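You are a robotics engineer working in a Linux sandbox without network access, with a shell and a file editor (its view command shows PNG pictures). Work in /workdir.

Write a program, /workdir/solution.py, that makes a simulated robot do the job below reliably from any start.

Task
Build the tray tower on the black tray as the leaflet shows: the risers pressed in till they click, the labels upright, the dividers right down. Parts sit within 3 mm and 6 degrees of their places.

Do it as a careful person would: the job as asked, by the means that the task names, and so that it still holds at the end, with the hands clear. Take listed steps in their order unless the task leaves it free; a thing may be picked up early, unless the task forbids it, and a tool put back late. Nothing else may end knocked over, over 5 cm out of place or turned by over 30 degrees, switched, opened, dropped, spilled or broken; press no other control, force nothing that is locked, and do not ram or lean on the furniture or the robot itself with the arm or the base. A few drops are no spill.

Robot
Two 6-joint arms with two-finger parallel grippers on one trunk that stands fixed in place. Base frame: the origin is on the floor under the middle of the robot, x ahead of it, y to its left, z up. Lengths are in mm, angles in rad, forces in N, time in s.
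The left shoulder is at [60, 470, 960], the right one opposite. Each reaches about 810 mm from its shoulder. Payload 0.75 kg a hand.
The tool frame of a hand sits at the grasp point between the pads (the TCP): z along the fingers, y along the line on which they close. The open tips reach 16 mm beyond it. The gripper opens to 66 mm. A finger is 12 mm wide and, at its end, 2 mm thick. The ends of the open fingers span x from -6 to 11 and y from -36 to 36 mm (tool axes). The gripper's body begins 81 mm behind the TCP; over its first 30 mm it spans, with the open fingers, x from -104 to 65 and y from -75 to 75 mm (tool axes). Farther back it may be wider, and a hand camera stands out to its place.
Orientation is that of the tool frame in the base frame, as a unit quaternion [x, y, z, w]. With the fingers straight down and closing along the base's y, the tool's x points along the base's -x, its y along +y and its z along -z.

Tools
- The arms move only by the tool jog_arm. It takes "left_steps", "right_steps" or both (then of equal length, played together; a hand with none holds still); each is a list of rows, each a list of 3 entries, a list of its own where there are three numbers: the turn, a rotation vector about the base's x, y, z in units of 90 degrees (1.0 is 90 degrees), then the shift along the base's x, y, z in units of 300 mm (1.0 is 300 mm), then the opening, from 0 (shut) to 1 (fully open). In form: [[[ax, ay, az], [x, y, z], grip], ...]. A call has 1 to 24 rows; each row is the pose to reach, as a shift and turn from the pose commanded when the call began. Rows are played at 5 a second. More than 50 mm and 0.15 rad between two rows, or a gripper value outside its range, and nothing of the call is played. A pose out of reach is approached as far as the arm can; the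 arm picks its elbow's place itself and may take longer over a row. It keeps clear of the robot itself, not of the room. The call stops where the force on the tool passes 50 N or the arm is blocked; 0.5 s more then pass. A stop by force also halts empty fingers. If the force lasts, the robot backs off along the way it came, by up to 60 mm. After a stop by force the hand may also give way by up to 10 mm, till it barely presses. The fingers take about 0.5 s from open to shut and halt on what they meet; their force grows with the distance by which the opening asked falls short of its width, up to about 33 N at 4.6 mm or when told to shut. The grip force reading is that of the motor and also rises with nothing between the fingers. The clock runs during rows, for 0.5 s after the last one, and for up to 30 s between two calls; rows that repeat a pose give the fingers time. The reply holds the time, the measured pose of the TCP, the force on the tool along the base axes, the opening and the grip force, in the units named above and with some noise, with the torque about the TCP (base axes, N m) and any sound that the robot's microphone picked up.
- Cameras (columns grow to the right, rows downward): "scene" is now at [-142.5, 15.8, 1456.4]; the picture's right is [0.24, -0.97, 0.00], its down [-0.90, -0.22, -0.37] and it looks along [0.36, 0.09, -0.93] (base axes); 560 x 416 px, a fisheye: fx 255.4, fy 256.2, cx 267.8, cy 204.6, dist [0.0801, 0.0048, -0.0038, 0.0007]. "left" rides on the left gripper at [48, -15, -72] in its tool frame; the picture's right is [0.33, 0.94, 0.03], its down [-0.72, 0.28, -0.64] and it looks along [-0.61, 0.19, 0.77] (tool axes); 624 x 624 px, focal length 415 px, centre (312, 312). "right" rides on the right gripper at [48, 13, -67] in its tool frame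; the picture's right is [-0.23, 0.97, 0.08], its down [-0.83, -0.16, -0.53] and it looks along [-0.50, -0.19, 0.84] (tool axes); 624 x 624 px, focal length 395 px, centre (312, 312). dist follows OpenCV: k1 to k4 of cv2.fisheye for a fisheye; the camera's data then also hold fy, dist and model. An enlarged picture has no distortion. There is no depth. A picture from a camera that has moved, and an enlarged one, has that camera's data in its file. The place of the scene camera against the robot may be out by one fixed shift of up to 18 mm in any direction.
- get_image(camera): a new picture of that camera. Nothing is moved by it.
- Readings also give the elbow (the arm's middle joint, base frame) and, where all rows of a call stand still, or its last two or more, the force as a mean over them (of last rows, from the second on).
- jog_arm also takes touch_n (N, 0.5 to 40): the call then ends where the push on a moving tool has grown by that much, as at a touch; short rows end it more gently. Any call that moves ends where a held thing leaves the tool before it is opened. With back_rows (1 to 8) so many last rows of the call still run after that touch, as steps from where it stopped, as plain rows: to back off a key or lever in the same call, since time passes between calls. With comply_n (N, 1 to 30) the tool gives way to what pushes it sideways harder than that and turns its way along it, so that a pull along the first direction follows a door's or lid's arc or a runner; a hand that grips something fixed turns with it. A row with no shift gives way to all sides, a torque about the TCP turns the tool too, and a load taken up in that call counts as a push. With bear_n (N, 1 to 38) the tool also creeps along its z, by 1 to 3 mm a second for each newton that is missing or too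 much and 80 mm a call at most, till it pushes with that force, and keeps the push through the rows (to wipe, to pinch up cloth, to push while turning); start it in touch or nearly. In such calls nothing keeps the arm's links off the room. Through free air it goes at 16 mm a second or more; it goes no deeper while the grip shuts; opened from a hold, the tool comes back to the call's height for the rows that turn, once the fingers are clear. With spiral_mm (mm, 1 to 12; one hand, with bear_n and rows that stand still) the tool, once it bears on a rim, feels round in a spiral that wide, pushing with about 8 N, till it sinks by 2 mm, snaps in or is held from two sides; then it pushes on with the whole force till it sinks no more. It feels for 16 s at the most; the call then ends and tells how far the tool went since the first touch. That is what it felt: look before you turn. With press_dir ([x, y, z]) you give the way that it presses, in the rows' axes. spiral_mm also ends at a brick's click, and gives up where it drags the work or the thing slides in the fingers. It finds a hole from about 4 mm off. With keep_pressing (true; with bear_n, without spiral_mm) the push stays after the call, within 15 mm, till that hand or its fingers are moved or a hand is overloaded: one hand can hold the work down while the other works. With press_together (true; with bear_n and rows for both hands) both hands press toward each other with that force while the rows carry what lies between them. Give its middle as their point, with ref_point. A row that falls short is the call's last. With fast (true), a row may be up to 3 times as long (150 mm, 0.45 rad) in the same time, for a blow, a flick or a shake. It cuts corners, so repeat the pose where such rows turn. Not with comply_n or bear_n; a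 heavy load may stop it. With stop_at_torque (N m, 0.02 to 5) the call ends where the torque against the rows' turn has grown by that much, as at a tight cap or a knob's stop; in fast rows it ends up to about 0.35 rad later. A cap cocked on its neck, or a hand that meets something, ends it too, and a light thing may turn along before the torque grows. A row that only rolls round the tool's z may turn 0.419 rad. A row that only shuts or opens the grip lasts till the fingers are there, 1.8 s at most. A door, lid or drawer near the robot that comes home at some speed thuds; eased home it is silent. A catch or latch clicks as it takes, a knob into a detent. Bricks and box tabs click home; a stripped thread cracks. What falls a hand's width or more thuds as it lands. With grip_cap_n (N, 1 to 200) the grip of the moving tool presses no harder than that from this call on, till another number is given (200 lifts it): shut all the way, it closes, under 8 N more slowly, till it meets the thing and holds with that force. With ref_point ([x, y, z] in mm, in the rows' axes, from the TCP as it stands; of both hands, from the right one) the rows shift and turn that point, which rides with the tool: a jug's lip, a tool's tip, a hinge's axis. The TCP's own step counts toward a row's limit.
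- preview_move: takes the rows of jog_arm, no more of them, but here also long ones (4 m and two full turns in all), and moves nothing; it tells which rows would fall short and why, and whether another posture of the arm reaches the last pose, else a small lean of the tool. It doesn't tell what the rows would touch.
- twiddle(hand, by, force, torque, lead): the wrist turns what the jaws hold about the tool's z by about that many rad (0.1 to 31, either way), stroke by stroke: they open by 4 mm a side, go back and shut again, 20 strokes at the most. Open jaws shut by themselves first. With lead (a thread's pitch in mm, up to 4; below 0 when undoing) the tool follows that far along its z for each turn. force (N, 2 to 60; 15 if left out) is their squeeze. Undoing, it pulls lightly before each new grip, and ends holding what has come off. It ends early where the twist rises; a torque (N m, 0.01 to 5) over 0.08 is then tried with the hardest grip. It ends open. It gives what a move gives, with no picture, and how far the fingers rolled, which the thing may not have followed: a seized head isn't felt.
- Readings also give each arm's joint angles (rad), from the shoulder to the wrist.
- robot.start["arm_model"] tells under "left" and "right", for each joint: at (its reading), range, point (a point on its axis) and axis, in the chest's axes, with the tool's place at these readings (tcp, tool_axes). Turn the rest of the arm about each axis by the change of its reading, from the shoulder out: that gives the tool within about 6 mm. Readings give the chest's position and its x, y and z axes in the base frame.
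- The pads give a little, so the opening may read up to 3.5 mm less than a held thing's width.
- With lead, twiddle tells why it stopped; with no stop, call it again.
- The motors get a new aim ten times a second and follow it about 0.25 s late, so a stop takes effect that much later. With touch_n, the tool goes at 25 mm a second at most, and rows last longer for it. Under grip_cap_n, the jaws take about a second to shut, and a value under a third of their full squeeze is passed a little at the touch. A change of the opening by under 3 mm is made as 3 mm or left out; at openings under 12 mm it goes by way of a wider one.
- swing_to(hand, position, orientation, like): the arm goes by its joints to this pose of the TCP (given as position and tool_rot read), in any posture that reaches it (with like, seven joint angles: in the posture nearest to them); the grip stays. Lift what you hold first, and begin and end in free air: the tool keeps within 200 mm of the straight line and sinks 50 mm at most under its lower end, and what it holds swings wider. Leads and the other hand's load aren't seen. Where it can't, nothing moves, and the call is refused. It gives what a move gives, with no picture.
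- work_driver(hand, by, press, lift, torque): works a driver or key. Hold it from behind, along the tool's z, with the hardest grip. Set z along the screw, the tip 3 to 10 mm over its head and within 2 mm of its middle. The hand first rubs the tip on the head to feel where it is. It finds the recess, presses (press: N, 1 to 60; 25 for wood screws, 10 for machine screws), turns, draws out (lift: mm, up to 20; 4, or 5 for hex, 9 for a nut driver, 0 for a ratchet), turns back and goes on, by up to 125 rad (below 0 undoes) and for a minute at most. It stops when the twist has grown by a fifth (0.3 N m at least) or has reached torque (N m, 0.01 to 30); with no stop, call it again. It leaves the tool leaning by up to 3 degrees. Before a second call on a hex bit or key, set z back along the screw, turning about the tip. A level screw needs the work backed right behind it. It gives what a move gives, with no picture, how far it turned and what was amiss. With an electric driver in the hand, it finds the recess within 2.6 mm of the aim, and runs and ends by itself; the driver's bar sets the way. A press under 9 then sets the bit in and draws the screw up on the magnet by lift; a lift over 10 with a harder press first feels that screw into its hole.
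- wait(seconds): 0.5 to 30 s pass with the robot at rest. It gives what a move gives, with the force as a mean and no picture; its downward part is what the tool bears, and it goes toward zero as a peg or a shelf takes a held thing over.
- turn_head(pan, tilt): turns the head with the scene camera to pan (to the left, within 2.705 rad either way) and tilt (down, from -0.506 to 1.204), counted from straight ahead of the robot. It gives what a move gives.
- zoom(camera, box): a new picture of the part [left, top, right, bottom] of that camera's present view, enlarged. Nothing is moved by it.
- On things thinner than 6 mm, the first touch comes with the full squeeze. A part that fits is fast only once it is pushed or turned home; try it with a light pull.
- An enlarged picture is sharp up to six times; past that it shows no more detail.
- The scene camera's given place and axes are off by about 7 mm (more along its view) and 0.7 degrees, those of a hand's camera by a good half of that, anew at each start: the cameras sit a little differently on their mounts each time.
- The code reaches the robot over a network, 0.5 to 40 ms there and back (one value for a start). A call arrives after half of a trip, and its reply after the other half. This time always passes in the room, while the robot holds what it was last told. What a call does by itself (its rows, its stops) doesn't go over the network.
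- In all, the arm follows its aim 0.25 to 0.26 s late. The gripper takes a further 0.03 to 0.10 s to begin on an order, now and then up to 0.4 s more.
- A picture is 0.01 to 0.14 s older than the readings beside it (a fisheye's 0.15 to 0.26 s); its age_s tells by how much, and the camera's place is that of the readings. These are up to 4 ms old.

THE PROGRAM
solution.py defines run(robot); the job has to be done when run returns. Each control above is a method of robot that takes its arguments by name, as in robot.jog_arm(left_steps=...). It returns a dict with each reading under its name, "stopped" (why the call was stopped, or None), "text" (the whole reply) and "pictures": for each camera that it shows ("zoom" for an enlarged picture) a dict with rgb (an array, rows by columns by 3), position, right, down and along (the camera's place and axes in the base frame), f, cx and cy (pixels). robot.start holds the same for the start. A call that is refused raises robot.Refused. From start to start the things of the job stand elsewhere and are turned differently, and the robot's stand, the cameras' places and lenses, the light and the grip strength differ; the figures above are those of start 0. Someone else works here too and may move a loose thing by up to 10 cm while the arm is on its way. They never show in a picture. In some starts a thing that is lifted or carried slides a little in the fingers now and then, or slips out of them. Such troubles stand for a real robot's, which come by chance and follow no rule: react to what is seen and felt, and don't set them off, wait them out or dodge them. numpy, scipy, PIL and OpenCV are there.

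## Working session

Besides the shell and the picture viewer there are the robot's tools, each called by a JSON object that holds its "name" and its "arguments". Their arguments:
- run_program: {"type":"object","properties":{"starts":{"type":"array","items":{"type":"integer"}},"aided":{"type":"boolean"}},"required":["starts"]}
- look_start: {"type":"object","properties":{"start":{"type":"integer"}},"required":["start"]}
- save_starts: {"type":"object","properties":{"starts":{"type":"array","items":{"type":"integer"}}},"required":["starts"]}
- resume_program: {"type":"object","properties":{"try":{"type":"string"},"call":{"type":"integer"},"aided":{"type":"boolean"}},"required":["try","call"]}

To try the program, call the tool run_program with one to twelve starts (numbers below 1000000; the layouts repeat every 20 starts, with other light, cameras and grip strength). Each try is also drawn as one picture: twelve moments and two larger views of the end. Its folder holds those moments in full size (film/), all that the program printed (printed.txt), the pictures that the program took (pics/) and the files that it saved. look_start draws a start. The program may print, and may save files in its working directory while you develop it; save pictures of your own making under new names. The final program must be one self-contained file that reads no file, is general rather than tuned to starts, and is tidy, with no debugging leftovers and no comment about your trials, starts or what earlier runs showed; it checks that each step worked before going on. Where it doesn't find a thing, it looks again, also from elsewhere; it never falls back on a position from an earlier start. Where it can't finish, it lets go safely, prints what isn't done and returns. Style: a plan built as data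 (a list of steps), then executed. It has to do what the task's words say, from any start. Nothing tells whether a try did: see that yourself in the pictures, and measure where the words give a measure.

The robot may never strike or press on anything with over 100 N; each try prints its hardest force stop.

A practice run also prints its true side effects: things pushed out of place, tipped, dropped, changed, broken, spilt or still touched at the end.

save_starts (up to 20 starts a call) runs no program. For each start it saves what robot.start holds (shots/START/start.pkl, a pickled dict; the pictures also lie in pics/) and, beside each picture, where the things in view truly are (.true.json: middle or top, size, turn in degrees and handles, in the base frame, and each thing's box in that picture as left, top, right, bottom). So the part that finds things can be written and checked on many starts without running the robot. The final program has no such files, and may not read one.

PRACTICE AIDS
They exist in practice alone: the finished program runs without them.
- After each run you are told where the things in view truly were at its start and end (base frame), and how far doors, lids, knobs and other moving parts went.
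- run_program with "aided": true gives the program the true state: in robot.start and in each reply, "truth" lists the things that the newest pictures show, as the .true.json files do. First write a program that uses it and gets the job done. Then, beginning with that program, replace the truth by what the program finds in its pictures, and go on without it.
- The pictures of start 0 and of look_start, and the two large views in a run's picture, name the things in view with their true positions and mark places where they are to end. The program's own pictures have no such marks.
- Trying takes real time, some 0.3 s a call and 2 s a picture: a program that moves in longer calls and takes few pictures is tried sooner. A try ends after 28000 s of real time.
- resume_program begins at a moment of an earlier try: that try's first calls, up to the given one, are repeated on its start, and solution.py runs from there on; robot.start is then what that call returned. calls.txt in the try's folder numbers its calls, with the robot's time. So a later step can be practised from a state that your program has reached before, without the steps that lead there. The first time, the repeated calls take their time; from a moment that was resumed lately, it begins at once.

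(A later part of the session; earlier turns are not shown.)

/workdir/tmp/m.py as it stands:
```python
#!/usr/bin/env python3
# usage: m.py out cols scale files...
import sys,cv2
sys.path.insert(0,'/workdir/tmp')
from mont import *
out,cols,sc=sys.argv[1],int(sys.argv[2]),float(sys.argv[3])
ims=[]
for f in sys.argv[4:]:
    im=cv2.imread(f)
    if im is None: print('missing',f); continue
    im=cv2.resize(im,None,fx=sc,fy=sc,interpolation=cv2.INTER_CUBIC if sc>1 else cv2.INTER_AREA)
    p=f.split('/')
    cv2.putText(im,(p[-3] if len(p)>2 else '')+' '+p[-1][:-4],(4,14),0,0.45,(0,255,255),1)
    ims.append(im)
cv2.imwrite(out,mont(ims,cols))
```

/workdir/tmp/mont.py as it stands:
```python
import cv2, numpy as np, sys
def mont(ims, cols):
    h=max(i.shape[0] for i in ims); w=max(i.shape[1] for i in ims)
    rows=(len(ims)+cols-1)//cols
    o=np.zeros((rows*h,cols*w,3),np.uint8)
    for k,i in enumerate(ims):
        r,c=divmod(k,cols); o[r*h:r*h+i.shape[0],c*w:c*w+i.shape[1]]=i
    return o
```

```bash
cd /workdir; cat src/a_geom.py src/c_vision.py src/d_kin.py
```

```text
import cv2
import numpy as np
from scipy.spatial import ConvexHull
from scipy.spatial.transform import Rotation

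DEG = np.pi / 180
X, Y, Z = np.eye(3)
norm = np.linalg.norm
inv = np.linalg.inv


# ---------------------------------------------------------------------------
# Poses: 4 x 4 matrices, lengths in mm
# ---------------------------------------------------------------------------

def pose(rotation=None, position=(0, 0, 0)):
    out = np.eye(4)
    out[:3, 3] = position
    if rotation is not None:
        out[:3, :3] = rotation
    return out


def rotation_of(vector):
    return cv2.Rodrigues(np.array(vector, float))[0]


def vector_of(rotation):
    return Rotation.from_matrix(rotation).as_rotvec()


def shift(x=0.0, y=0.0, z=0.0):
    return pose(position=(x, y, z))


def turn(axis, angle):
    return pose(rotation_of(axis * angle))


def carry(frame, points):
    """Points given in a frame, in the axes that the frame itself is given in."""
    return np.asarray(points, float) @ frame[:3, :3].T + frame[:3, 3]


def nudged(frame, twist):
    """The frame shifted by twist[:3] and turned about its own origin by twist[3:]."""
    return pose(rotation_of(twist[3:]) @ frame[:3, :3], frame[:3, 3] + twist[:3])


def twist_to(goal, frame):
    """The twist that nudges the frame into the goal."""
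    return np.r_[goal[:3, 3] - frame[:3, 3], vector_of(goal[:3, :3] @ frame[:3, :3].T)]


def yaw_of(frame):
    return np.arctan2(frame[1, 0], frame[0, 0])


def lean_of(frame):
    return np.arccos(np.clip(frame[2, 2], -1, 1))


def wrapped(angle):
    return (angle + np.pi) % (2 * np.pi) - np.pi


def unit(vectors):
    return vectors / np.maximum(norm(vectors, axis=-1, keepdims=True), 1e-12)


# ---------------------------------------------------------------------------
# Shapes: unions of convex solids, with the edges that a camera can see
# ---------------------------------------------------------------------------

class Shape:
    SPACING = 2.0

    def __init__(self, material):
        self.material = material
        self.solids = []
        self.creases = []
        self.marks = []
        self.flanks = []

    def count(self, length):
        return max(1, int(round(length / self.SPACING)))

    def along(self, start, end):
        n = self.count(norm(end - start))
        return start + (np.arange(n)[:, None] + 0.5) / n * (end - start)

    def solid(self, corners):
        corners = np.array(corners, float)
        planes = np.unique(ConvexHull(corners).equations.round(5), axis=0)
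        self.solids.append((corners, planes))
        return self

    def line(self, start, end):
        start, end = np.array(start, float), np.array(end, float)
        points = self.along(start, end)
        self.marks.append(np.c_[points, np.tile((end - start) / len(points), (len(points), 1))])

    def ring(self, x, y, z, radius):
        n = self.count(3 * np.pi * radius)
        cos, sin = np.cos(np.arange(n) * 2 * np.pi / n), np.sin(np.arange(n) * 2 * np.pi / n)
        step = 2 * np.pi * radius / n
        self.marks.append(np.c_[x + radius * cos, y + radius * sin, np.full(n, z),
                                -step * sin, step * cos, np.zeros(n)])

    def prism(self, outline, axis, low, high):
        """A convex outline in the other two coordinates, drawn out along an axis."""
        low, high = sorted((low, high))
        lower = np.insert(np.array(outline, float), axis, low, axis=1)
        upper = np.insert(np.array(outline, float), axis, high, axis=1)
        up = np.eye(3)[axis]
        sides = unit(np.cross(np.roll(lower, -1, 0) - lower, up))
        sides *= np.sign(sides[0] @ (lower[0] - lower.mean(0)))
        for i in range(len(lower)):
            j = (i + 1) % len(lower)
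            self.creases += [(lower[i], lower[j], sides[i], -up), (upper[i], upper[j], sides[i], up)]
            if sides[i] @ sides[j] < 0.8:
                self.creases.append((lower[j], upper[j], sides[i], sides[j]))
        return self.solid(np.r_[lower, upper])

    def box(self, x0, x1, y0, y1, z0, z1):
        return self.prism([(x0, y0), (x1, y0), (x1, y1), (x0, y1)], 2, z0, z1)

    def lathe(self, x, y, profile):
        """A convex body of revolution about an upright axis; the profile lists (radius, z)."""
        profile = np.array(profile, float)
        for start, end in zip(profile, profile[1:]):
            samples = self.along(start, end)
            self.flanks.append(np.c_[np.tile((x, y), (len(samples), 1)), samples,
                                     np.tile((end - start) / len(samples), (len(samples), 1))])
        return self.solid([(x + r * np.cos(a), y + r * np.sin(a), z)
                           for r, z in profile for a in np.arange(12) * 30 * DEG])

    def finish(self):
        """Keeps of the solids' edges what no neighbouring solid covers or continues."""
        edges = [np.zeros((0, 6))] + self.marks
        probes = [np.full((sum(map(len, edges)), 2, 3), 1e6)]
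        for start, end, first, second in self.creases:
            points = self.along(start, end)
            edges.append(np.c_[points, np.tile((end - start) / len(points), (len(points), 1))])
            aside = [0.3 * a - 0.1 * unit(b - a * (a @ b)) for a, b in ((first, second), (second, first))]
            probes.append(points[:, None] + np.array(aside))
        self.free = (self.distance(np.concatenate(probes).reshape(-1, 3)) > 0).reshape(-1, 2).all(1)
        self.all_edges = np.concatenate(edges)
        self.edges = self.all_edges[self.free]
        self.flanks = np.concatenate([np.zeros((0, 6))] + self.flanks)
        self.corners = np.concatenate([corners for corners, _ in self.solids])
        self.low, self.high = self.corners.min(0), self.corners.max(0)
        return self

    def distance(self, points):
        """A lower bound on each point's distance from the shape; negative inside."""
        return np.min([(points @ planes[:, :3].T + planes[:, 3]).max(1) for _, planes in self.solids], axis=0)

    def contour(self, eye):
        """Edge samples as rows of point and step, with the flanks of round parts as seen from the eye."""
        x, y, r, z, dr, dz = self.flanks.T
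        cos = (r + dr / dz * (eye[2] - z)) / np.maximum(np.hypot(eye[0] - x, eye[1] - y), 1e-6)
        bearing = np.arctan2(eye[1] - y, eye[0] - x)
        rows = [self.edges]
        for side in (-1, 1):
            a = bearing + side * np.arccos(np.clip(cos, -1, 1))
            rows.append(np.c_[x + r * np.cos(a), y + r * np.sin(a), z,
                              dr * np.cos(a), dr * np.sin(a), dz][abs(cos) < 0.97])
        return np.concatenate(rows)


# ---------------------------------------------------------------------------
# Pictures, and fitting shapes to their edges
# ---------------------------------------------------------------------------

# Weights on log red, green and blue that are higher on a material than around it.
TINTS = {
    "black": (-0.33, -0.34, -0.33),
    "blue": (-1.0, 0.0, 1.0),
    "red": (1.0, -1.0, 0.0),
    "green": (-1.0, 1.0, 0.0),
    "teal": (-1.0, 0.7, 0.3),
    "orange": (1.1, -0.7, -0.3),
    "wood": (1.0, 0.0, -1.0),
}


class View:
    """An undistorted picture with its camera's data and its edges."""
    BINS = 16

    def __init__(self, picture):
        self.rgb = np.asarray(picture["rgb"])
        self.size = np.array(self.rgb.shape[1::-1])
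        self.focal = float(picture["f"])
        self.centre = np.array([picture["cx"], picture["cy"]]) - 0.5
        axes = np.c_[picture["right"], picture["down"], picture["along"]]
        self.stated = pose(Rotation.from_matrix(axes).as_matrix(), picture["position"])
        self.fine = cv2.GaussianBlur(self.rgb.astype(np.float32), (0, 0), 0.6)
        self.soft = cv2.GaussianBlur(self.rgb.astype(np.float32), (0, 0), 1.0)
        self.logs = np.log(self.soft + 12)
        self.grain = max(0.15, float(np.median(norm(np.diff(self.fine[::3], axis=1), axis=2))))
        self.maps = {}

    def project(self, points):
        return points[..., :2] / np.maximum(points[..., 2:], 1.0) * self.focal + self.centre

    def rays(self, pixels):
        return np.c_[(pixels - self.centre) / self.focal, np.ones(len(pixels))]

    def inside(self, pixels, margin=0):
        return ((pixels >= margin) & (pixels <= self.size - 1 - margin)).all(-1)

    @staticmethod
    def sample(image, pixels):
        grid = pixels.reshape(len(pixels), -1, 2).astype(np.float32)
        values = cv2.remap(image, grid, None, cv2.INTER_LINEAR, borderMode=cv2.BORDER_REPLICATE)
        return values.reshape(pixels.shape[:-1] + image.shape[2:])

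    def edge_distances(self, material):
        """For each direction, every pixel's distance to the next edge that bounds the material that way.

        Without a material any edge counts, whichever of its sides is the brighter.
        """
        if material not in self.maps:
            image = self.logs @ np.float32(TINTS[material])[:, None] if material else np.sqrt(self.soft + 12)
            gx, gy = (cv2.Sobel(image, cv2.CV_32F, *order, scale=1 / 8).reshape(image.shape)
                      for order in ((1, 0), (0, 1)))
            best = (gx * gx + gy * gy).argmax(2)[..., None]
            gx, gy = (np.take_along_axis(g, best, 2)[..., 0] for g in (gx, gy))
            floor = max(0.015 if material else 0.04, 2.0 * np.median(np.hypot(gx, gy)[::3, ::3]))
            edges = cv2.Canny(np.int16(gx * 50 / floor), np.int16(gy * 50 / floor), 50, 100, L2gradient=True)
            rows, columns = np.nonzero(edges)
            facing = np.arctan2(gy[rows, columns], gx[rows, columns])
            planes = []
            for k in range(self.BINS if material else self.BINS // 2):
                agree = np.cos(facing - k * 2 * np.pi / self.BINS)
                chosen = (agree if material else abs(agree)) > np.cos(22 * DEG)
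                blank = np.ones(edges.shape, np.uint8)
                blank[rows[chosen], columns[chosen]] = 0
                far = cv2.distanceTransform(blank, cv2.DIST_L2, 3)
                planes.append(np.pad(np.uint8(np.minimum(far, 127) * 2)[1:-1, 1:-1], 1, constant_values=255))
            self.maps[material] = np.array(planes)
        return self.maps[material]


def first_hits(view, shapes, frames, pixels):
    """For each pixel the depth and index of the first shape on its ray, -1 where there is none."""
    rays = view.rays(pixels)
    depth, owner = np.full(len(rays), np.inf), np.full(len(rays), -1)

    def within(corners, chosen):
        if corners[:, 2].max() < 1:
            return chosen[:0]
        if corners[:, 2].min() < 1:
            return chosen
        box, at = view.project(corners), pixels[chosen]
        return chosen[((at >= box.min(0)) & (at <= box.max(0))).all(1)]

    for index, (shape, frame) in enumerate(zip(shapes, frames)):
        near = within(carry(frame, shape.corners), np.arange(len(rays)))
        if not len(near):
            continue
        back = inv(frame)
        for corners, planes in shape.solids:
            chosen = within(carry(frame, corners), near)
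            if not len(chosen):
                continue
            slope = (planes[:, :3] @ back[:3, :3]) @ rays[chosen].T + 1e-12
            cut = -(planes[:, :3] @ back[:3, 3] + planes[:, 3] + 0.05)[:, None] / slope
            enter = np.where(slope < 0, cut, -np.inf).max(0)
            hit = (enter < np.where(slope > 0, cut, np.inf).min(0)) & (enter > 0) & (enter < depth[chosen])
            depth[chosen[hit]], owner[chosen[hit]] = enter[hit], index
    return depth, owner


class Sight:
    """What one picture should show: shapes, of which the first few are matched and the rest only hide them.

    arrange(x) gives the shapes' frames in the camera's axes for the unknowns x.
    """

    def __init__(self, view, shapes, arrange, matched):
        self.view, self.shapes, self.arrange, self.matched = view, shapes, arrange, matched

    def select(self, x):
        """Chooses the edge samples that are in plain view."""
        view, frames = self.view, self.arrange(x)
        rows = [shape.contour(inv(frame)[:3, 3]) for shape, frame in zip(self.shapes[:self.matched], frames)]
        self.owner = np.concatenate([np.full(len(r), i) for i, r in enumerate(rows)])
        self.rows = np.concatenate(rows)
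        self.sign = np.ones(len(self.rows))
        points, pixels, normals, lengths = self.image_of(frames)
        keep = np.nonzero((points[:, 2] > 15) & view.inside(pixels, 4) & (lengths > 0.25))[0]
        depth, _ = first_hits(view, self.shapes, frames, pixels[keep])
        keep = keep[depth > points[keep, 2] - 0.4]
        stride = max(1, int(np.ceil(len(keep) / 1500)))
        keep = keep[::stride]
        beside = np.r_[pixels[keep] + 1.2 * normals[keep], pixels[keep] - 1.2 * normals[keep]]
        materials = np.array([shape.material for shape in self.shapes] + [""])
        ahead, behind = materials[first_hits(view, self.shapes, frames, beside)[1]].reshape(2, -1)
        self.rows, self.owner = self.rows[keep], self.owner[keep]
        own = materials[self.owner]
        self.outline = (ahead == own) != (behind == own)
        self.sign = np.where(ahead == own, 1.0, -1.0)
        other = np.where(ahead == own, behind, ahead)
        tinted = self.outline & np.isin(own, list(TINTS)) & ~np.isin(other, ("steel", "robot"))
        self.tint = np.where(tinted, own, "")
        self.length = np.minimum(lengths[keep], 8.0) * stride
        self.weight = self.length * np.where(self.outline | (own == "white"), 1.0, 0.4)

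    def placed(self, frames):
        frames = np.array(frames[:self.matched])[self.owner]
        return np.einsum("nij,nj->ni", frames[:, :3, :3], self.rows[:, :3]) + frames[:, :3, 3], frames

    def image_of(self, frames):
        points, each = self.placed(frames)
        pixels = self.view.project(points)
        steps = np.einsum("nij,nj->ni", each[:, :3, :3], self.rows[:, 3:6])
        steps = (self.view.project(points + 0.01 * steps) - pixels) * 100
        return points, pixels, unit(steps[:, ::-1] * (-1, 1)) * self.sign[:, None], norm(steps, axis=1)

    def linearise(self, x):
        _, self.pixels, self.normals, _ = self.image_of(self.arrange(x))
        moved = [self.view.project(self.placed(self.arrange(x + step))[0]) for step in np.eye(len(x)) * 1e-3]
        self.motion = (np.stack(moved, -1) - self.pixels[..., None]) * 1e3

    def closeness(self, steps, tolerance):
        """For each step in the unknowns, the weight of the samples that come to lie near a fitting edge."""
        view, total = self.view, np.zeros(len(steps))
        worth = np.float32(1 / (1 + (np.arange(256) / 2 / tolerance) ** 2))
        worth[255] = 0.25
        stride = max(1, len(self.rows) // 250)
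        for material in np.unique(self.tint):
            chosen = np.nonzero(self.tint == material)[0][::stride]
            maps = view.edge_distances(material)
            facing = np.arctan2(self.normals[chosen, 1], self.normals[chosen, 0])
            index = np.int32(np.round(facing * view.BINS / (2 * np.pi))) % len(maps)
            for axis in (1, 0):
                at = np.float32(steps) @ np.float32(self.motion[chosen, axis].T)
                at += np.float32(self.pixels[chosen, axis] + 0.5)
                index = index * np.int32(view.size[axis]) + np.clip(at, 0, view.size[axis] - 1, out=at).astype(np.int32)
            total += worth.take(maps.take(index)) @ np.float32(self.weight[chosen]) * stride
        return total

    def match(self, tolerance):
        """For each sample, how far along its normal the picture's edge lies and how clear that edge is."""
        view, reach = self.view, np.arange(-5.0, 5.01, 0.5)
        across = self.pixels[:, None] + reach[:, None] * self.normals[:, None]
        along = (self.normals[:, ::-1] * (-1, 1))[:, None]
        profile = np.mean([view.sample(view.fine, across + k * along) for k in (-2, -1, 0, 1, 2)], axis=0)
        slope = norm(profile[:, 3:] - profile[:, :-3], axis=2) / 1.5
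        rise = np.log((profile[:, 3:] + 12) / (profile[:, :-3] + 12))
        fitting = np.ones(slope.shape, bool)
        for material in set(self.tint) - {""}:
            fitting[self.tint == material] = rise[self.tint == material] @ TINTS[material] > 0
        before, at, after = slope[:, :-2], slope[:, 1:-1], slope[:, 2:]
        offsets = reach[2:-3] + 0.25 + 0.25 * (after - before) / np.maximum(2 * at - before - after, 1e-6)
        clear = at ** 2 / (at ** 2 + (1.2 * view.grain + 1.0) ** 2)
        clear *= (at >= before) & (at > after) & fitting[:, 1:-1]
        best = (clear * at ** 0.5 / (1 + (offsets / tolerance) ** 2)).argmax(1)[:, None]
        self.clear = np.take_along_axis(clear, best, 1)[:, 0]
        self.offset = np.clip(np.take_along_axis(offsets, best, 1)[:, 0], -5, 5)


class Fit:
    """The unknowns x, standard normal beforehand, that lay the shapes of the sights on the pictures' edges."""
    TRUST = 80.0

    def __init__(self, sights, size, tries=1500, start=None):
        self.x = np.zeros(size) if start is None else np.array(start, float)
        self.covariance, self.support, self.seen = np.eye(size), 0.0, 0.0
        self.sights = sights
        if tries and self.prepare():
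            self.search(tries)
        if self.prepare():
            self.refine()

    def prepare(self):
        for sight in self.sights:
            sight.select(self.x)
        self.sights = [sight for sight in self.sights if len(sight.rows) > 4]
        for sight in self.sights:
            sight.linearise(self.x)
        return bool(self.sights)

    def search(self, tries):
        """Draws guesses at random and scatters the best of them again, ever more narrowly."""
        random, size = np.random.default_rng(0), len(self.x)
        total = sum(sight.weight.sum() for sight in self.sights)
        metric = sum(np.einsum("n,nai,naj->ij", s.weight, s.motion, s.motion) for s in self.sights) / total
        gains, axes = np.linalg.eigh(metric)
        gains = np.sqrt(np.maximum(gains, 1e-9))
        steps = np.r_[np.zeros((1, size)), random.normal(size=(2 * tries, size)) * 1.2]
        spread = max(gains.max() / 3, 1.5)
        while True:
            score = sum(sight.closeness(steps, np.clip(spread, 1.2, 8.0)) for sight in self.sights) / total
            best = steps[np.argsort(0.5 * ((steps + self.x) ** 2).sum(1) - self.TRUST * score)[:30]]
            if spread < 0.7:
                break
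            spread *= 0.7
            scatter = random.normal(size=(tries // 2, size)) * np.minimum(spread / gains, 0.5)
            steps = np.r_[best, best[np.arange(len(scatter)) % len(best)] + scatter @ axes.T]
        self.x = self.x + best[0]

    def refine(self):
        for tolerance in (2.0, 1.3, 1.0, 0.8):
            slopes, offsets, weights = [], [], []
            for sight in self.sights:
                if tolerance < 2:
                    sight.linearise(self.x)
                sight.match(1.5 * tolerance)
                slopes.append(np.einsum("na,nai->ni", sight.normals, sight.motion))
                offsets.append(sight.offset)
                weights.append(sight.weight * sight.clear / (8 + sight.weight.sum() / 300))
            slopes, offsets, weights = map(np.concatenate, (slopes, offsets, weights))
            step = np.zeros(len(self.x))
            for _ in range(4):
                robust = weights / (1 + ((offsets - slopes @ step) / tolerance) ** 2) ** 2
                self.covariance = inv(np.eye(len(step)) + (slopes.T * robust) @ slopes)
                step = self.covariance @ ((slopes.T * robust) @ offsets - self.x)
            self.x = self.x + step
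        for sight in self.sights:
            left = sight.offset - np.einsum("na,nai->ni", sight.normals, sight.motion) @ step
            sight.found = (abs(left) < 1.0) & (sight.clear > 0.5)
        self.seen = sum(sight.weight.sum() for sight in self.sights)
        self.support = sum(sight.weight @ sight.found for sight in self.sights) / self.seen


# ---------------------------------------------------------------------------
# Kinematics of one arm
# ---------------------------------------------------------------------------

class Chain:
    """Six joints: swing, shoulder, elbow, forearm roll, wrist and tool roll, counted alike for both arms."""
    AXES = np.array([Z, Y, Y, Z, Y, Z])
    MOVING = [0, 1, 3, 4, 5, 6]

    def __init__(self, model, chest):
        points = np.array(model["point"]) + chest
        self.shoulder = points[1]
        self.forearm = norm(points[5] - points[3])
        self.hand = norm(np.array(model["tcp"]) + chest - points[5])
        stated = np.array(model["axis"])[self.MOVING]
        rotation, self.signs = np.eye(3), np.ones(6)
        for j, angle in enumerate(np.array(model["at"])[self.MOVING]):
            self.signs[j] = np.sign(stated[j] @ rotation @ self.AXES[j])
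            rotation = rotation @ rotation_of(self.AXES[j] * angle * self.signs[j])
            if j == 1:
                self.upper = (rotation.T @ (points[3] - points[1])) * (1, 0, 1)
        self.limits = np.sort(np.array(model["range"])[self.MOVING] * self.signs[:, None])
        self.links = np.array([0 * Z, self.upper, self.forearm * Z, 0 * Z, 0 * Z, self.hand * Z])

    def forward(self, angles):
        """The tool's pose, and each joint's place and axis."""
        rotation, point, points, axes = np.eye(3), self.shoulder, [], []
        for axis, angle, link in zip(self.AXES, angles, self.links):
            points.append(point)
            axes.append(rotation @ axis)
            rotation = rotation @ rotation_of(axis * angle)
            point = point + rotation @ link
        return pose(rotation, point), np.array(points), np.array(axes)

    def jacobian(self, angles):
        tool, points, axes = self.forward(angles)
        return np.c_[np.cross(axes, tool[:3, 3] - points), axes].T

    def stretch(self, tool):
        """The distance from the shoulder to the wrist, as a share of the greatest."""
        return norm(carry(tool, -self.hand * Z) - self.shoulder) / (norm(self.upper) + self.forearm)

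    def inverse(self, tool):
        """Joint angles with the elbow up; out of reach, those of the straight arm."""
        x, y, z = carry(tool, -self.hand * Z) - self.shoulder
        upper, span = norm(self.upper), np.sqrt(x * x + y * y + z * z)
        crank = np.arctan2(self.upper[0], self.upper[2])
        bend = np.arccos(np.clip((span ** 2 - upper ** 2 - self.forearm ** 2) / (2 * upper * self.forearm), -1, 1))
        lift = np.arctan2(self.forearm * np.sin(bend), upper + self.forearm * np.cos(bend))
        swing, shoulder, elbow = np.arctan2(y, x), np.arctan2(np.hypot(x, y), z) - lift - crank, bend + crank
        rest = (rotation_of(swing * Z) @ rotation_of((shoulder + elbow) * Y)).T @ tool[:3, :3]
        return np.array([swing, shoulder, elbow, np.arctan2(rest[1, 2], rest[0, 2]),
                         np.arccos(np.clip(rest[2, 2], -1, 1)), np.arctan2(rest[2, 1], -rest[2, 0])])
```

```bash
cd /workdir; cat src/base0.py tmp/dev.py tmp/ba.py tmp/pshapes.py tmp/ba_t.py; cat exp/e2.py
```

```text
import numpy as np, cv2, pickle, time, json
from scipy.spatial.transform import Rotation as Rot
LOG=open('log.txt','w')
def log(*a):
    print(*a,file=LOG,flush=True)
np.set_printoptions(precision=2,suppress=True,linewidth=200)
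SH={'left':np.array([60,470,960.]),'right':np.array([60,-470,960.])}
def rv(v): return Rot.from_rotvec(v).as_matrix()
def lg(R): return Rot.from_matrix(R).as_rotvec()
def Rz(a): return rv([0,0,a])
def Ry(a): return rv([0,a,0])
def Rx(a): return rv([a,0,0])
def pose(R,p):
    T=np.eye(4); T[:3,:3]=R; T[:3,3]=p; return T
def tool(p,head,tilt=0.,side=0.):
    "camera looks toward heading; tilt>0: fingers point toward heading"
    return pose(Rz(head)@Rx(side)@Ry(np.pi-tilt),p)
def fproj(p,X):
    d=np.asarray(X,float)-p['position']
    x,y,z=d@p['right'],d@p['down'],d@p['along']
    r=np.hypot(x,y); th=np.arctan2(r,z); k=p['dist']
    td=th*(1+k[0]*th**2+k[1]*th**4+k[2]*th**6+k[3]*th**8)
    return np.array([p['cx']+p['f']*td*x/r, p['cy']+p['fy']*td*y/r])
class B:
    def __init__(s,robot):
        s.robot=robot; s.r=robot.start; s.g={'left':1.,'right':1.}; s.rec=[]; s.n=0; s.cmd={h:s.T(h) for h in SH}; s.moves=[]
    def T(s,h): return pose(Rot.from_quat(s.r[h+'_tool_rot']).as_matrix(),s.r[h+'_position'])
    def note(s,h,tag=''):
        r=s.r
        extra=[l for l in r['text'].split('\n') if not l.startswith(('left','right','chest','head','time'))]
        log(tag,r['time_s'],h,r[h+'_position'],'F',r[h+'_force'],'M',r[h+'_moment'],'w',r[h+'_grip_width'],r[h+'_gripper_force'],r['stopped'],extra)
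    def jog(s,h,rows,**k):
        s.r=s.robot.jog_arm(**{h+'_steps':[[[float(x) for x in np.asarray(a)/(np.pi/2)],[float(x) for x in np.asarray(b)/300],float(s.g[h])] for a,b in rows]},**k)
        a,d=rows[-1]; C=s.cmd[h]; s.cmd[h]=pose(rv(np.asarray(a,float))@C[:3,:3],C[:3,3]+d)
        s.moves.append(dict(h=h,cmd=s.cmd[h],read={k:v for k,v in s.r.items() if k not in('pictures','truth')}))
        pickle.dump(s.moves,open('moves.pkl','wb'))
        return s.r
    def goc(s,h,T,**k):
        C=s.cmd[h]; s.rel(h,T[:3,3]-C[:3,3],lg(T[:3,:3]@C[:3,:3].T),**k)
    def rel(s,h,d,w=(0,0,0),step=30,hold=0,**k):
        d=np.asarray(d,float); w=np.asarray(w,float)
        n=int(max(1,np.ceil(np.linalg.norm(d)/step),np.ceil(np.linalg.norm(w)/0.12)))
        m=int(np.ceil(n/(24-hold))); n=int(np.ceil(n/m))
        for j in range(m):
            s.jog(h,[(w/m*(i+1)/n,d/m*(i+1)/n) for i in range(n)]+[(w/m,d/m)]*hold,**k)
            if s.r['stopped']: break
    def go(s,h,T,it=2,**k):
        for i in range(it):
            C=s.T(h); s.rel(h,T[:3,3]-C[:3,3],lg(T[:3,:3]@C[:3,:3].T),**k)
            if s.r['stopped']: break
        C=s.T(h); s.note(h,f'go err {T[:3,3]-C[:3,3]} {np.degrees(lg(T[:3,:3]@C[:3,:3].T))}')
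    def grip(s,h,g,**k):
        s.g[h]=g; s.jog(h,[([0,0,0],[0,0,0])]*2,**k); s.note(h,'grip')
    def park(s):
        L=np.array([120,700,1080])-s.T('left')[:3,3]; R=np.array([120,-700,1080])-s.T('right')[:3,3]; n=20
        s.robot.jog_arm(left_steps=[[[0,0,0],list(L*(i+1)/n/300),1] for i in range(n)], right_steps=[[[0,0,0],list(R*(i+1)/n/300),1] for i in range(n)])
        s.cmd['left'][:3,3]+=L; s.cmd['right'][:3,3]+=R
        s.head()
    def head(s):
        s.r=s.robot.turn_head(pan=0,tilt=0.85)
        r=s.robot.get_image(camera='scene'); s.scene=r['pictures']['scene']; s.truth=r.get('truth')
    def keep(s,tag,p,r):
        s.n+=1; name=f'p{s.n:03d}_{tag}'
        cv2.imwrite(name+'.png',p['rgb'][:,:,::-1])
        s.truth=r.get('truth')
        s.rec.append(dict(name=name,cam={k:v for k,v in p.items() if k!='rgb'},read={k:v for k,v in s.r.items() if k not in('pictures','text','truth')},truth=r.get('truth'),cmd=dict(s.cmd),move=len(s.moves)))
        pickle.dump(s.rec,open('rec.pkl','wb'))
        return p
    def pic(s,h,tag=''):
        r=s.robot.get_image(camera=h); return s.keep(h+tag,r['pictures'][h],r)
    def hz(s,h,box,tag=''):
        r=s.robot.zoom(camera=h,box=box); return s.keep(h+'z'+tag,r['pictures']['zoom'],r)
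    def sz(s,X,half,tag=''):
        u=fproj(s.scene,X); r=s.robot.zoom(camera='scene',box=[int(u[0]-half),int(u[1]-half),int(u[0]+half),int(u[1]+half)])
        return s.keep('scene'+tag,r['pictures']['zoom'],r)
    def things(s,n): return [t for t in s.truth if n in t['name']]
def tpose(t): return pose(Rz(np.radians(t['yaw']+90)),[*t['centre'][:2],t['foot_top_z'][0]])
def at(T,p): return T[:3,:3]@np.asarray(p,float)+T[:3,3]
import sys,pickle,json,glob,time,os
sys.path.insert(0,'/workdir/tmp')
from mont import mont
for f in sorted(glob.glob('/workdir/src/[a-y]_*.py')): exec(compile(open(f).read(),f,'exec'))
np.set_printoptions(precision=2,suppress=True,linewidth=200)
def loadrec(d):
    R=pickle.load(open(d+'/rec.pkl','rb'))
    for r in R: r['dir']=d
    return R
def viewof(r): return View(dict(r['cam'],rgb=cv2.imread(f"{r['dir']}/{r['name']}.png")[:,:,::-1].copy()))
def loadpic(f):
    c=json.load(open(f[:-4]+'.json')); c['rgb']=cv2.imread(f)[:,:,::-1].copy(); return c
def tpose(t): return shift(*t['centre'][:2],t['foot_top_z'][0])@turn(Z,(t['yaw']+90)*DEG)
def draw(s,x=None,k=1.5,gam=0.7,text='',crop=None):
    im=np.uint8(255*(s.view.rgb[:,:,::-1]/255.)**gam)
    im=cv2.resize(im,None,fx=k,fy=k,interpolation=cv2.INTER_CUBIC)
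    if x is not None: s.select(x); s.linearise(x); s.found=np.ones(len(s.rows),bool)
    for p,f,o in zip(s.pixels,s.found,s.outline):
        cv2.circle(im,tuple(np.int32(((p+.5)*k-.5)*16)),14,((0,255,0) if o else (0,255,255)) if f else (0,0,255),-1,cv2.LINE_AA,4)
    if crop and len(s.pixels):
        c=np.int32(np.clip((s.pixels.min(0)+s.pixels.max(0))/2*k,crop/2,s.view.size*k-crop/2)); im=im[c[1]-crop//2:c[1]+crop//2,c[0]-crop//2:c[0]+crop//2].copy()
    cv2.putText(im,text,(4,16),0,0.55,(255,0,255),2)
    return im
from dev import *
exec(open('/workdir/tmp/pshapes.py').read())
class Rec(Shape):
    tape=None; pos=None
    def count(self,length):
        if Rec.pos is None: Rec.tape.append(Shape.count(self,length)); return Rec.tape[-1]
        Rec.pos+=1; return Rec.tape[Rec.pos-1]
    def full(self,eye):
        x, y, r, z, dr, dz = self.flanks.T
        cos = (r + dr / dz * (eye[2] - z)) / np.maximum(np.hypot(eye[0] - x, eye[1] - y), 1e-6)
        bearing = np.arctan2(eye[1] - y, eye[0] - x); rows=[self.all_edges]; ok=[self.free]
        for side in (-1, 1):
            a = bearing + side * np.arccos(np.clip(cos, -1, 1))
            rows.append(np.c_[x + r * np.cos(a), y + r * np.sin(a), z,dr * np.cos(a), dr * np.sin(a), dz]); ok.append(abs(cos)<.97)
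        return np.concatenate(rows),np.concatenate(ok)
    def contour(self,eye):
        r,ok=self.full(eye); return np.c_[r,np.arange(len(r))][ok]
def variants(build,p,keys):
    Rec.tape=[];Rec.pos=None; base=build(p); out=[]
    for k in keys:
        Rec.pos=0; out.append(build({**p,k:p[k]+0.01}))
    Rec.pos=None
    return base,out
def normal_eq(fit,base,var,tol=1.0):
    "Schur complement onto the shape parameters"
    A=[];B=[];o=[];w=[]
    for s in fit.sights:
        s.linearise(fit.x); s.match(1.5*tol); fr=s.arrange(fit.x); rows=s.rows.copy(); cols=[]
        for v in var:
            s.rows=rows.copy()
            for i in range(s.matched):
                m=s.owner==i; name=[k for k in base if base[k] is s.shapes[i]]
                if m.any() and name: s.rows[m,:6]=v[name[0]].full(inv(fr[i])[:3,3])[0][rows[m,6].astype(int)]
            cols.append(((s.view.project(s.placed(fr)[0])-s.pixels)*s.normals).sum(1)*100)
        s.rows=rows
        A.append(np.einsum('na,nai->ni',s.normals,s.motion)); B.append(np.array(cols).T); o.append(s.offset); w.append(s.length*s.clear/8/(1+(s.offset/tol)**2)**2)
    A,B,o,w=map(np.concatenate,(A,B,o,w))
    Hi=inv((A.T*w)@A+np.eye(A.shape[1])); C=(B.T*w)@A
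    return (B.T*w)@B-C@Hi@C.T,(B.T*w)@o-C@Hi@((A.T*w)@o-fit.x)
def ba_step(fits,base,var,p,keys,tol=1.0,gain=1.3):
    H=np.eye(len(keys))*.5; g=np.zeros(len(keys))
    for f in fits:
        h,b=normal_eq(f,base,var,tol); H+=h; g+=b
    d=np.linalg.solve(H,g)
    for k,x in zip(keys,d): p[k]=round(float(p[k]+gain*x),3)
    return dict(zip(keys,np.sqrt(np.diag(inv(H))).round(2)))
def toolT(r,h): return pose(Rotation.from_quat(r[h+'_tool_rot']).as_matrix(),r[h+'_position'])
def socket(shape, p, height):
    for x in (-p['bx'],p['bx']):
        for y in (-p['by'],p['by']):
            shape.lathe(x,y,[(p['br'],0),(p['br'],height)])
            shape.ring(x,y,height,p['br']); shape.ring(x,y,0,p['br']); shape.ring(x,y,height-p['hd'],p['hr'])
def memo(p,material,S):
    s=S(material); l,w,t,h,f=p['l'],p['w'],p['t'],p['h'],p['f']
    s.box(-l,l,-w,w,0,p['fl']); s.box(l-t,l,-w,w,p['fl'],h); s.box(-l,-l+t,-w+t,w-t,p['fl'],f)
    s.box(-l-p['hx'],-l,-p['hy'],p['hy'],0,p['fl'])
    for k in (-1,1):
        s.prism([(-l,p['fl']),(l-t,p['fl']),(l-t,h),(-l+p['c'],h),(-l,p['cf'])],1,k*w,k*(w-t))
        s.box(-l-p['gap'],-l,k*p['hi'],k*p['hy'],p['fl'],p['sh'])
        s.box(-l-p['hx'],-l-p['gap'],k*p['li'],k*p['hy'],p['fl'],p['lh'])
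    socket(s,p,p['bh'])
    return s.finish()
def pen(p,S):
    s=S('white'); l,w,t,h=p['l'],p['w'],p['t'],p['ph']
    s.box(-l,l,-w,w,0,p['fl'])
    for k in (-1,1):
        s.box(k*l,k*(l-t),-w,w,p['fl'],h); s.box(-l+t,l-t,k*w,k*(w-t),p['fl'],h)
        for j in (-1,1):
            rib=np.array([(j*p['g0'],p['fl']),(j*p['g1'],p['fl']),(j*p['g1'],p['rh']),(j*p['g2'],p['rh']),(j*p['g0'],p['rc'])])
            s.prism(rib,0,k*(l-t),k*(l-t-p['rd']))
            for x in (-p['rs'],0,p['rs']): s.prism(rib+(x,0),1,k*(w-t),k*(w-t-p['rd']))
    socket(s,p,p['pbh'])
    return s.finish()
PT=dict(l=118,w=88,t=3,h=40,f=17,fl=3,c=20,cf=17,hx=7,hy=34,gap=4,hi=31,sh=17,li=23,lh=17,bh=40,bx=90,by=95.2,br=8,hr=4,hd=1,ph=32,pbh=32,g0=2,g1=5,g2=4,rh=31,rc=27,rd=6,rs=57.5)
def finger(p,side,S):
    s=S('black'); m=np.array([1,side,1.])
    P={k:np.array(v)*m for k,v in dict(a=(p['xa'],p['y0'],p['zt']),b=(p['xb'],p['y0'],p['zb']),ao=(p['xao'],p['yt'],p['zto']),bo=(p['xb'],p['yt'],p['zb']),
       far=(p['xf'],p['y1'],-45),near=(p['xn'],p['y1'],-45),out=(p['xo'],p['yo'],-15),
       w=(p['wx'],p['y1']*(16-p['wz'])/61,p['wz']),wf=(p['wf'],p['y1'],-45),wn=(p['wn'],p['y1'],-45)).items()}
    for a,b in (('a','b'),('a','ao'),('b','far'),('ao','out'),('a','near'),('w','wf'),('w','wn')): s.line(P[a],P[b])
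    s.solid([P[k] for k in ('a','b','far','near')]+[P[k] for k in ('ao','out')]+[P['bo'],P['far']+(0,side*8,0),P['near']+(-3,side*16,0)])
    return s.finish()
PF={'xa': 10.65, 'xb': 0.614, 'zt': 15.195, 'zb': 14.787, 'zto': 15.724, 'xao': 10.356, 'yt': 1.609, 'y0': -0.056, 'y1': 6.109, 'xf': -21.419, 'xn': 22.045, 'xo': 16.394, 'yo': 15.196, 'wx': 4.203, 'wz': -2.354, 'wf': -11.272, 'wn': 12.406}
def fmask(side):
    s=Shape('robot')
    s.solid([(x,side*y,16.6) for x in (0,11.3) for y in (-.8,2)]+[(x,side*y,-60) for x in (-28,26) for y in (7,37)])
    s.solid([(x,side*y,z) for x,z in ((18,-20),(30,-36),(30,-65),(-20,-65)) for y in (6,34)])
    return s.finish()
from ba import *
FM=[fmask(1),fmask(-1)]
obs=[]
for d,sc in (('e2_1',1.07),('e2_23',.927),('e1',1.07)):
    R=loadrec(f'/workdir/data/{d}')
    for r in R:
        n=r['name']; h='left' if 'left' in n else 'right' if 'right' in n else None
        if n[-1] in 'FS' or (d=='e1' and int(n[1:4])>39) or (n[-1]=='P' and int(n[1:4])%3): continue
        v=viewof(r); TT=[tpose(t)@np.diag([sc,sc,sc,1]) for t in r['truth'][:3]]
        F=[inv(v.stated)@toolT(r['read'],h)@shift(y=k*r['read'][h+'_grip_width']/2) for k in (1,-1)] if h else []
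        for i in range(3):
            pts=carry(inv(v.stated)@TT[i],[(x,y,20) for x in np.linspace(-120,120,5) for y in np.linspace(-90,90,5)])
            if (v.inside(v.project(pts))&(pts[:,2]>20)).mean()>(.3 if d=='e1' and h else .6) and (not h or pts[12,2]<380): obs.append((d+n,v,TT,F,i))
print(len(obs))
p=dict(PT); keys=[k for k in p if k not in ('l',)]
def mk(base,n,v,TT,F,i):
    order=[i]+[j for j in range(3) if j!=i]; SG=np.array([7,7,7,2.5*DEG,2.5*DEG,3*DEG]) if F else np.array([10,10,10,1*DEG,1*DEG,1*DEG])
    piv=v.stated@shift(z=90) if F else pose(position=TT[i][:3,3])
    def arr(x):
        B=inv(nudged(piv,x*SG)@inv(piv)@v.stated); return [B@TT[j] for j in order]+F
    return Sight(v,[base[j] for j in order]+(FM if F else []),arr,1)
xs=[None]*len(obs); N=14
for it in range(N):
    base,var=variants(lambda p:{0:memo(p,'black',Rec),1:memo(p,'blue',Rec),2:pen(p,Rec)},p,keys)
    t=time.time(); fits=[]
    for o,x in zip(obs,xs):
        fits.append(Fit([mk(base,*o)],6,start=x if it%3 else None,tries=0 if it%3 else 1500)); o[1].maps={}
    xs=[f.x for f in fits]; sup=np.array([f.support for f in fits])
    print(np.percentile(sup,[5,25,50,75,95]),round(time.time()-t,1),flush=True)
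    if it==N-1: break
    sd=ba_step([f for f in fits if f.support>.6*np.median(sup)],base,var,p,keys,tol=2.5 if it<6 else 1.0,gain=1.6)
print(p)
o=np.argsort(sup); k=[i for i in range(len(obs)) if obs[i][0] in('e1p013_right','e1p036_left','e1p038_left','e1p001_scene')]
cv2.imwrite('/workdir/tmp/a.png',mont([draw(fits[i].sights[0],k=.9,text=obs[i][0]+' %.2f'%sup[i]) for i in (k+list(o))[:6] if fits[i].sights],3))
def run(robot):
    b=B(robot); b.park(); tr=list(b.truth); t0=time.time()
    TT=[tpose(t) for t in tr[:3]]; K=TT[0]; zt=K[2,3]
    D=np.radians; rng=np.random.default_rng(int(K[0,3]))
    for T in TT: b.sz(at(T,[0,0,15]),50)
    for h,sg in (('left',1),('right',-1)):
        S=max(TT,key=lambda T:sg*T[1,3])
        b.goc(h,tool([300,sg*450,1000],0,D(25)),hold=1)
        for g in (0.6,0.35,0.18,0.05,1): b.grip(h,g); b.pic(h,'F')
        n=0
        while n<22:
            T=[S,K][rng.integers(2)]; c=at(T,[rng.uniform(-40,40),rng.uniform(-30,30),15])
            rad=np.arctan2(*(c-SH[h])[1::-1]); head=rad+D(rng.uniform(-100,100)); tilt=D(rng.uniform(-25,25)); side=D(rng.uniform(-15,15))
            if n%3==0: tilt=side=0
            G=tool(c,head,tilt,side); G[:3,3]=c-G[:3,:3]@np.array([-0.4,0,0.9])*rng.uniform(130,200)
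            W=at(G,[0,0,-200])
            if np.linalg.norm(W-SH[h])>590 or G[2,3]<zt+125 or (np.linalg.inv(K)@G)[0,3]>30: continue
            n+=1; b.goc(h,G,hold=2); b.pic(h,'P')
        rad=np.arctan2(*(K[:3,3]-SH[h])[1::-1])
        p=SH[h]+np.array([np.cos(rad),np.sin(rad),0])*min(560,np.linalg.norm((K[:3,3]-SH[h])[:2])-70); p[2]=zt+120
        b.goc(h,tool(p+[0,0,30],rad),hold=0);b.goc(h,tool(p,rad),hold=2); b.pic(h,'S')
        for ax in ([np.cos(rad),np.sin(rad),0],[-np.sin(rad),np.cos(rad),0],[0,0,1]):
            for i,d in enumerate([2]*6+[-2]*10+[2]*4):
                b.rel(h,np.array(ax)*d,hold=1)
                if i%2: b.pic(h,'S')
        b.goc(h,tool(p+[0,0,120],0));b.goc(h,tool([120,sg*700,1080],0))
    log('real',time.time()-t0)
```

```bash
cd /workdir/tmp; sed -i "s/keys=\[k for k in p if k not in ('l',)\]/keys=[k for k in p if k not in ('l','g2','rc')]/; s/    if it==N-1: break/    pickle.dump(p,open('pt.pkl','wb'))\n    if it==N-1: break/" ba_t.py; sed -i "s/(j\*p\['g2'\],p\['rh'\]),(j\*p\['g0'\],p\['rc'\])/(j*(p['g0']+1.5),p['rh']),(j*p['g0'],p['rh']-4)/" pshapes.py; (OMP_NUM_THREADS=1 python ba_t.py > ba_t.log 2>&1 &) ; ls ../data/e1 | head -70; ls ../data/ov1 ../data/ov1/pics
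```

```text
calls.txt
film.png
log.txt
p001_scene.png
p002_scene.png
p003_scene.png
p004_scene.png
p005_scene.png
p006_scene.png
p007_scene.png
p008_scene.png
p009_scene.png
p010_scene.png
p011_scene.png
p012_scene.png
p013_right.png
p014_right.png
p015_right.png
p016_right.png
p017_right.png
p018_right.png
p019_right.png
p020_right.png
p021_right.png
p022_right.png
p023_right.png
p024_right.png
p025_right.png
p026_right.png
p027_right.png
p028_right.png
p029_right.png
p030_right.png
p031_right.png
p032_right.png
p033_right.png
p034_left.png
p035_left.png
p036_left.png
p037_left.png
p038_left.png
p039_left.png
p040_left.png
p041_left.png
p042_left.png
p043_left.png
p044_scene.png
p045_scene.png
p046_left.png
p047_scene.png
p048_scene.png
printed.txt
rec.pkl
solution.py
../data/ov1:
pics
truth.json

../data/ov1/pics:
000_left.json
000_left.png
000_right.json
000_right.png
000_scene.json
000_scene.png
004_scene.json
004_scene.png
005_zoom.json
005_zoom.png
006_zoom.json
006_zoom.png
007_zoom.json
007_zoom.png
008_zoom.json
008_zoom.png
009_zoom.json
009_zoom.png
010_zoom.json
010_zoom.png
011_zoom.json
011_zoom.png
012_zoom.json
012_zoom.png
```

View /workdir/start0/pics/000_scene.png

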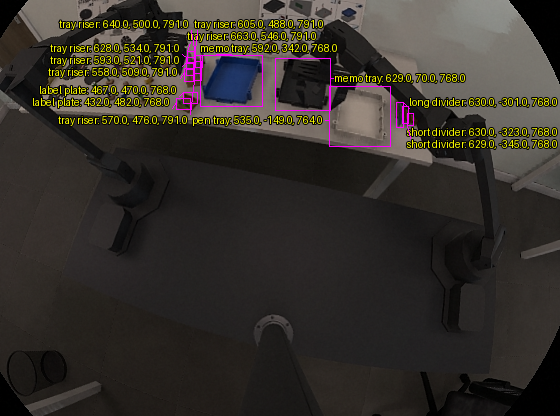

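```bash
cd /workdir; tmp/m.py tmp/b.png 3 0.9 data/ov1/pics/00{5,6,7,8,9}_zoom.png data/ov1/pics/004_scene.png; tmp/m.py tmp/c.png 3 0.8 data/e1/p0{13,22,27}_right.png data/e1/p0{36,40,43}_left.png
```

```text
(no output)
```

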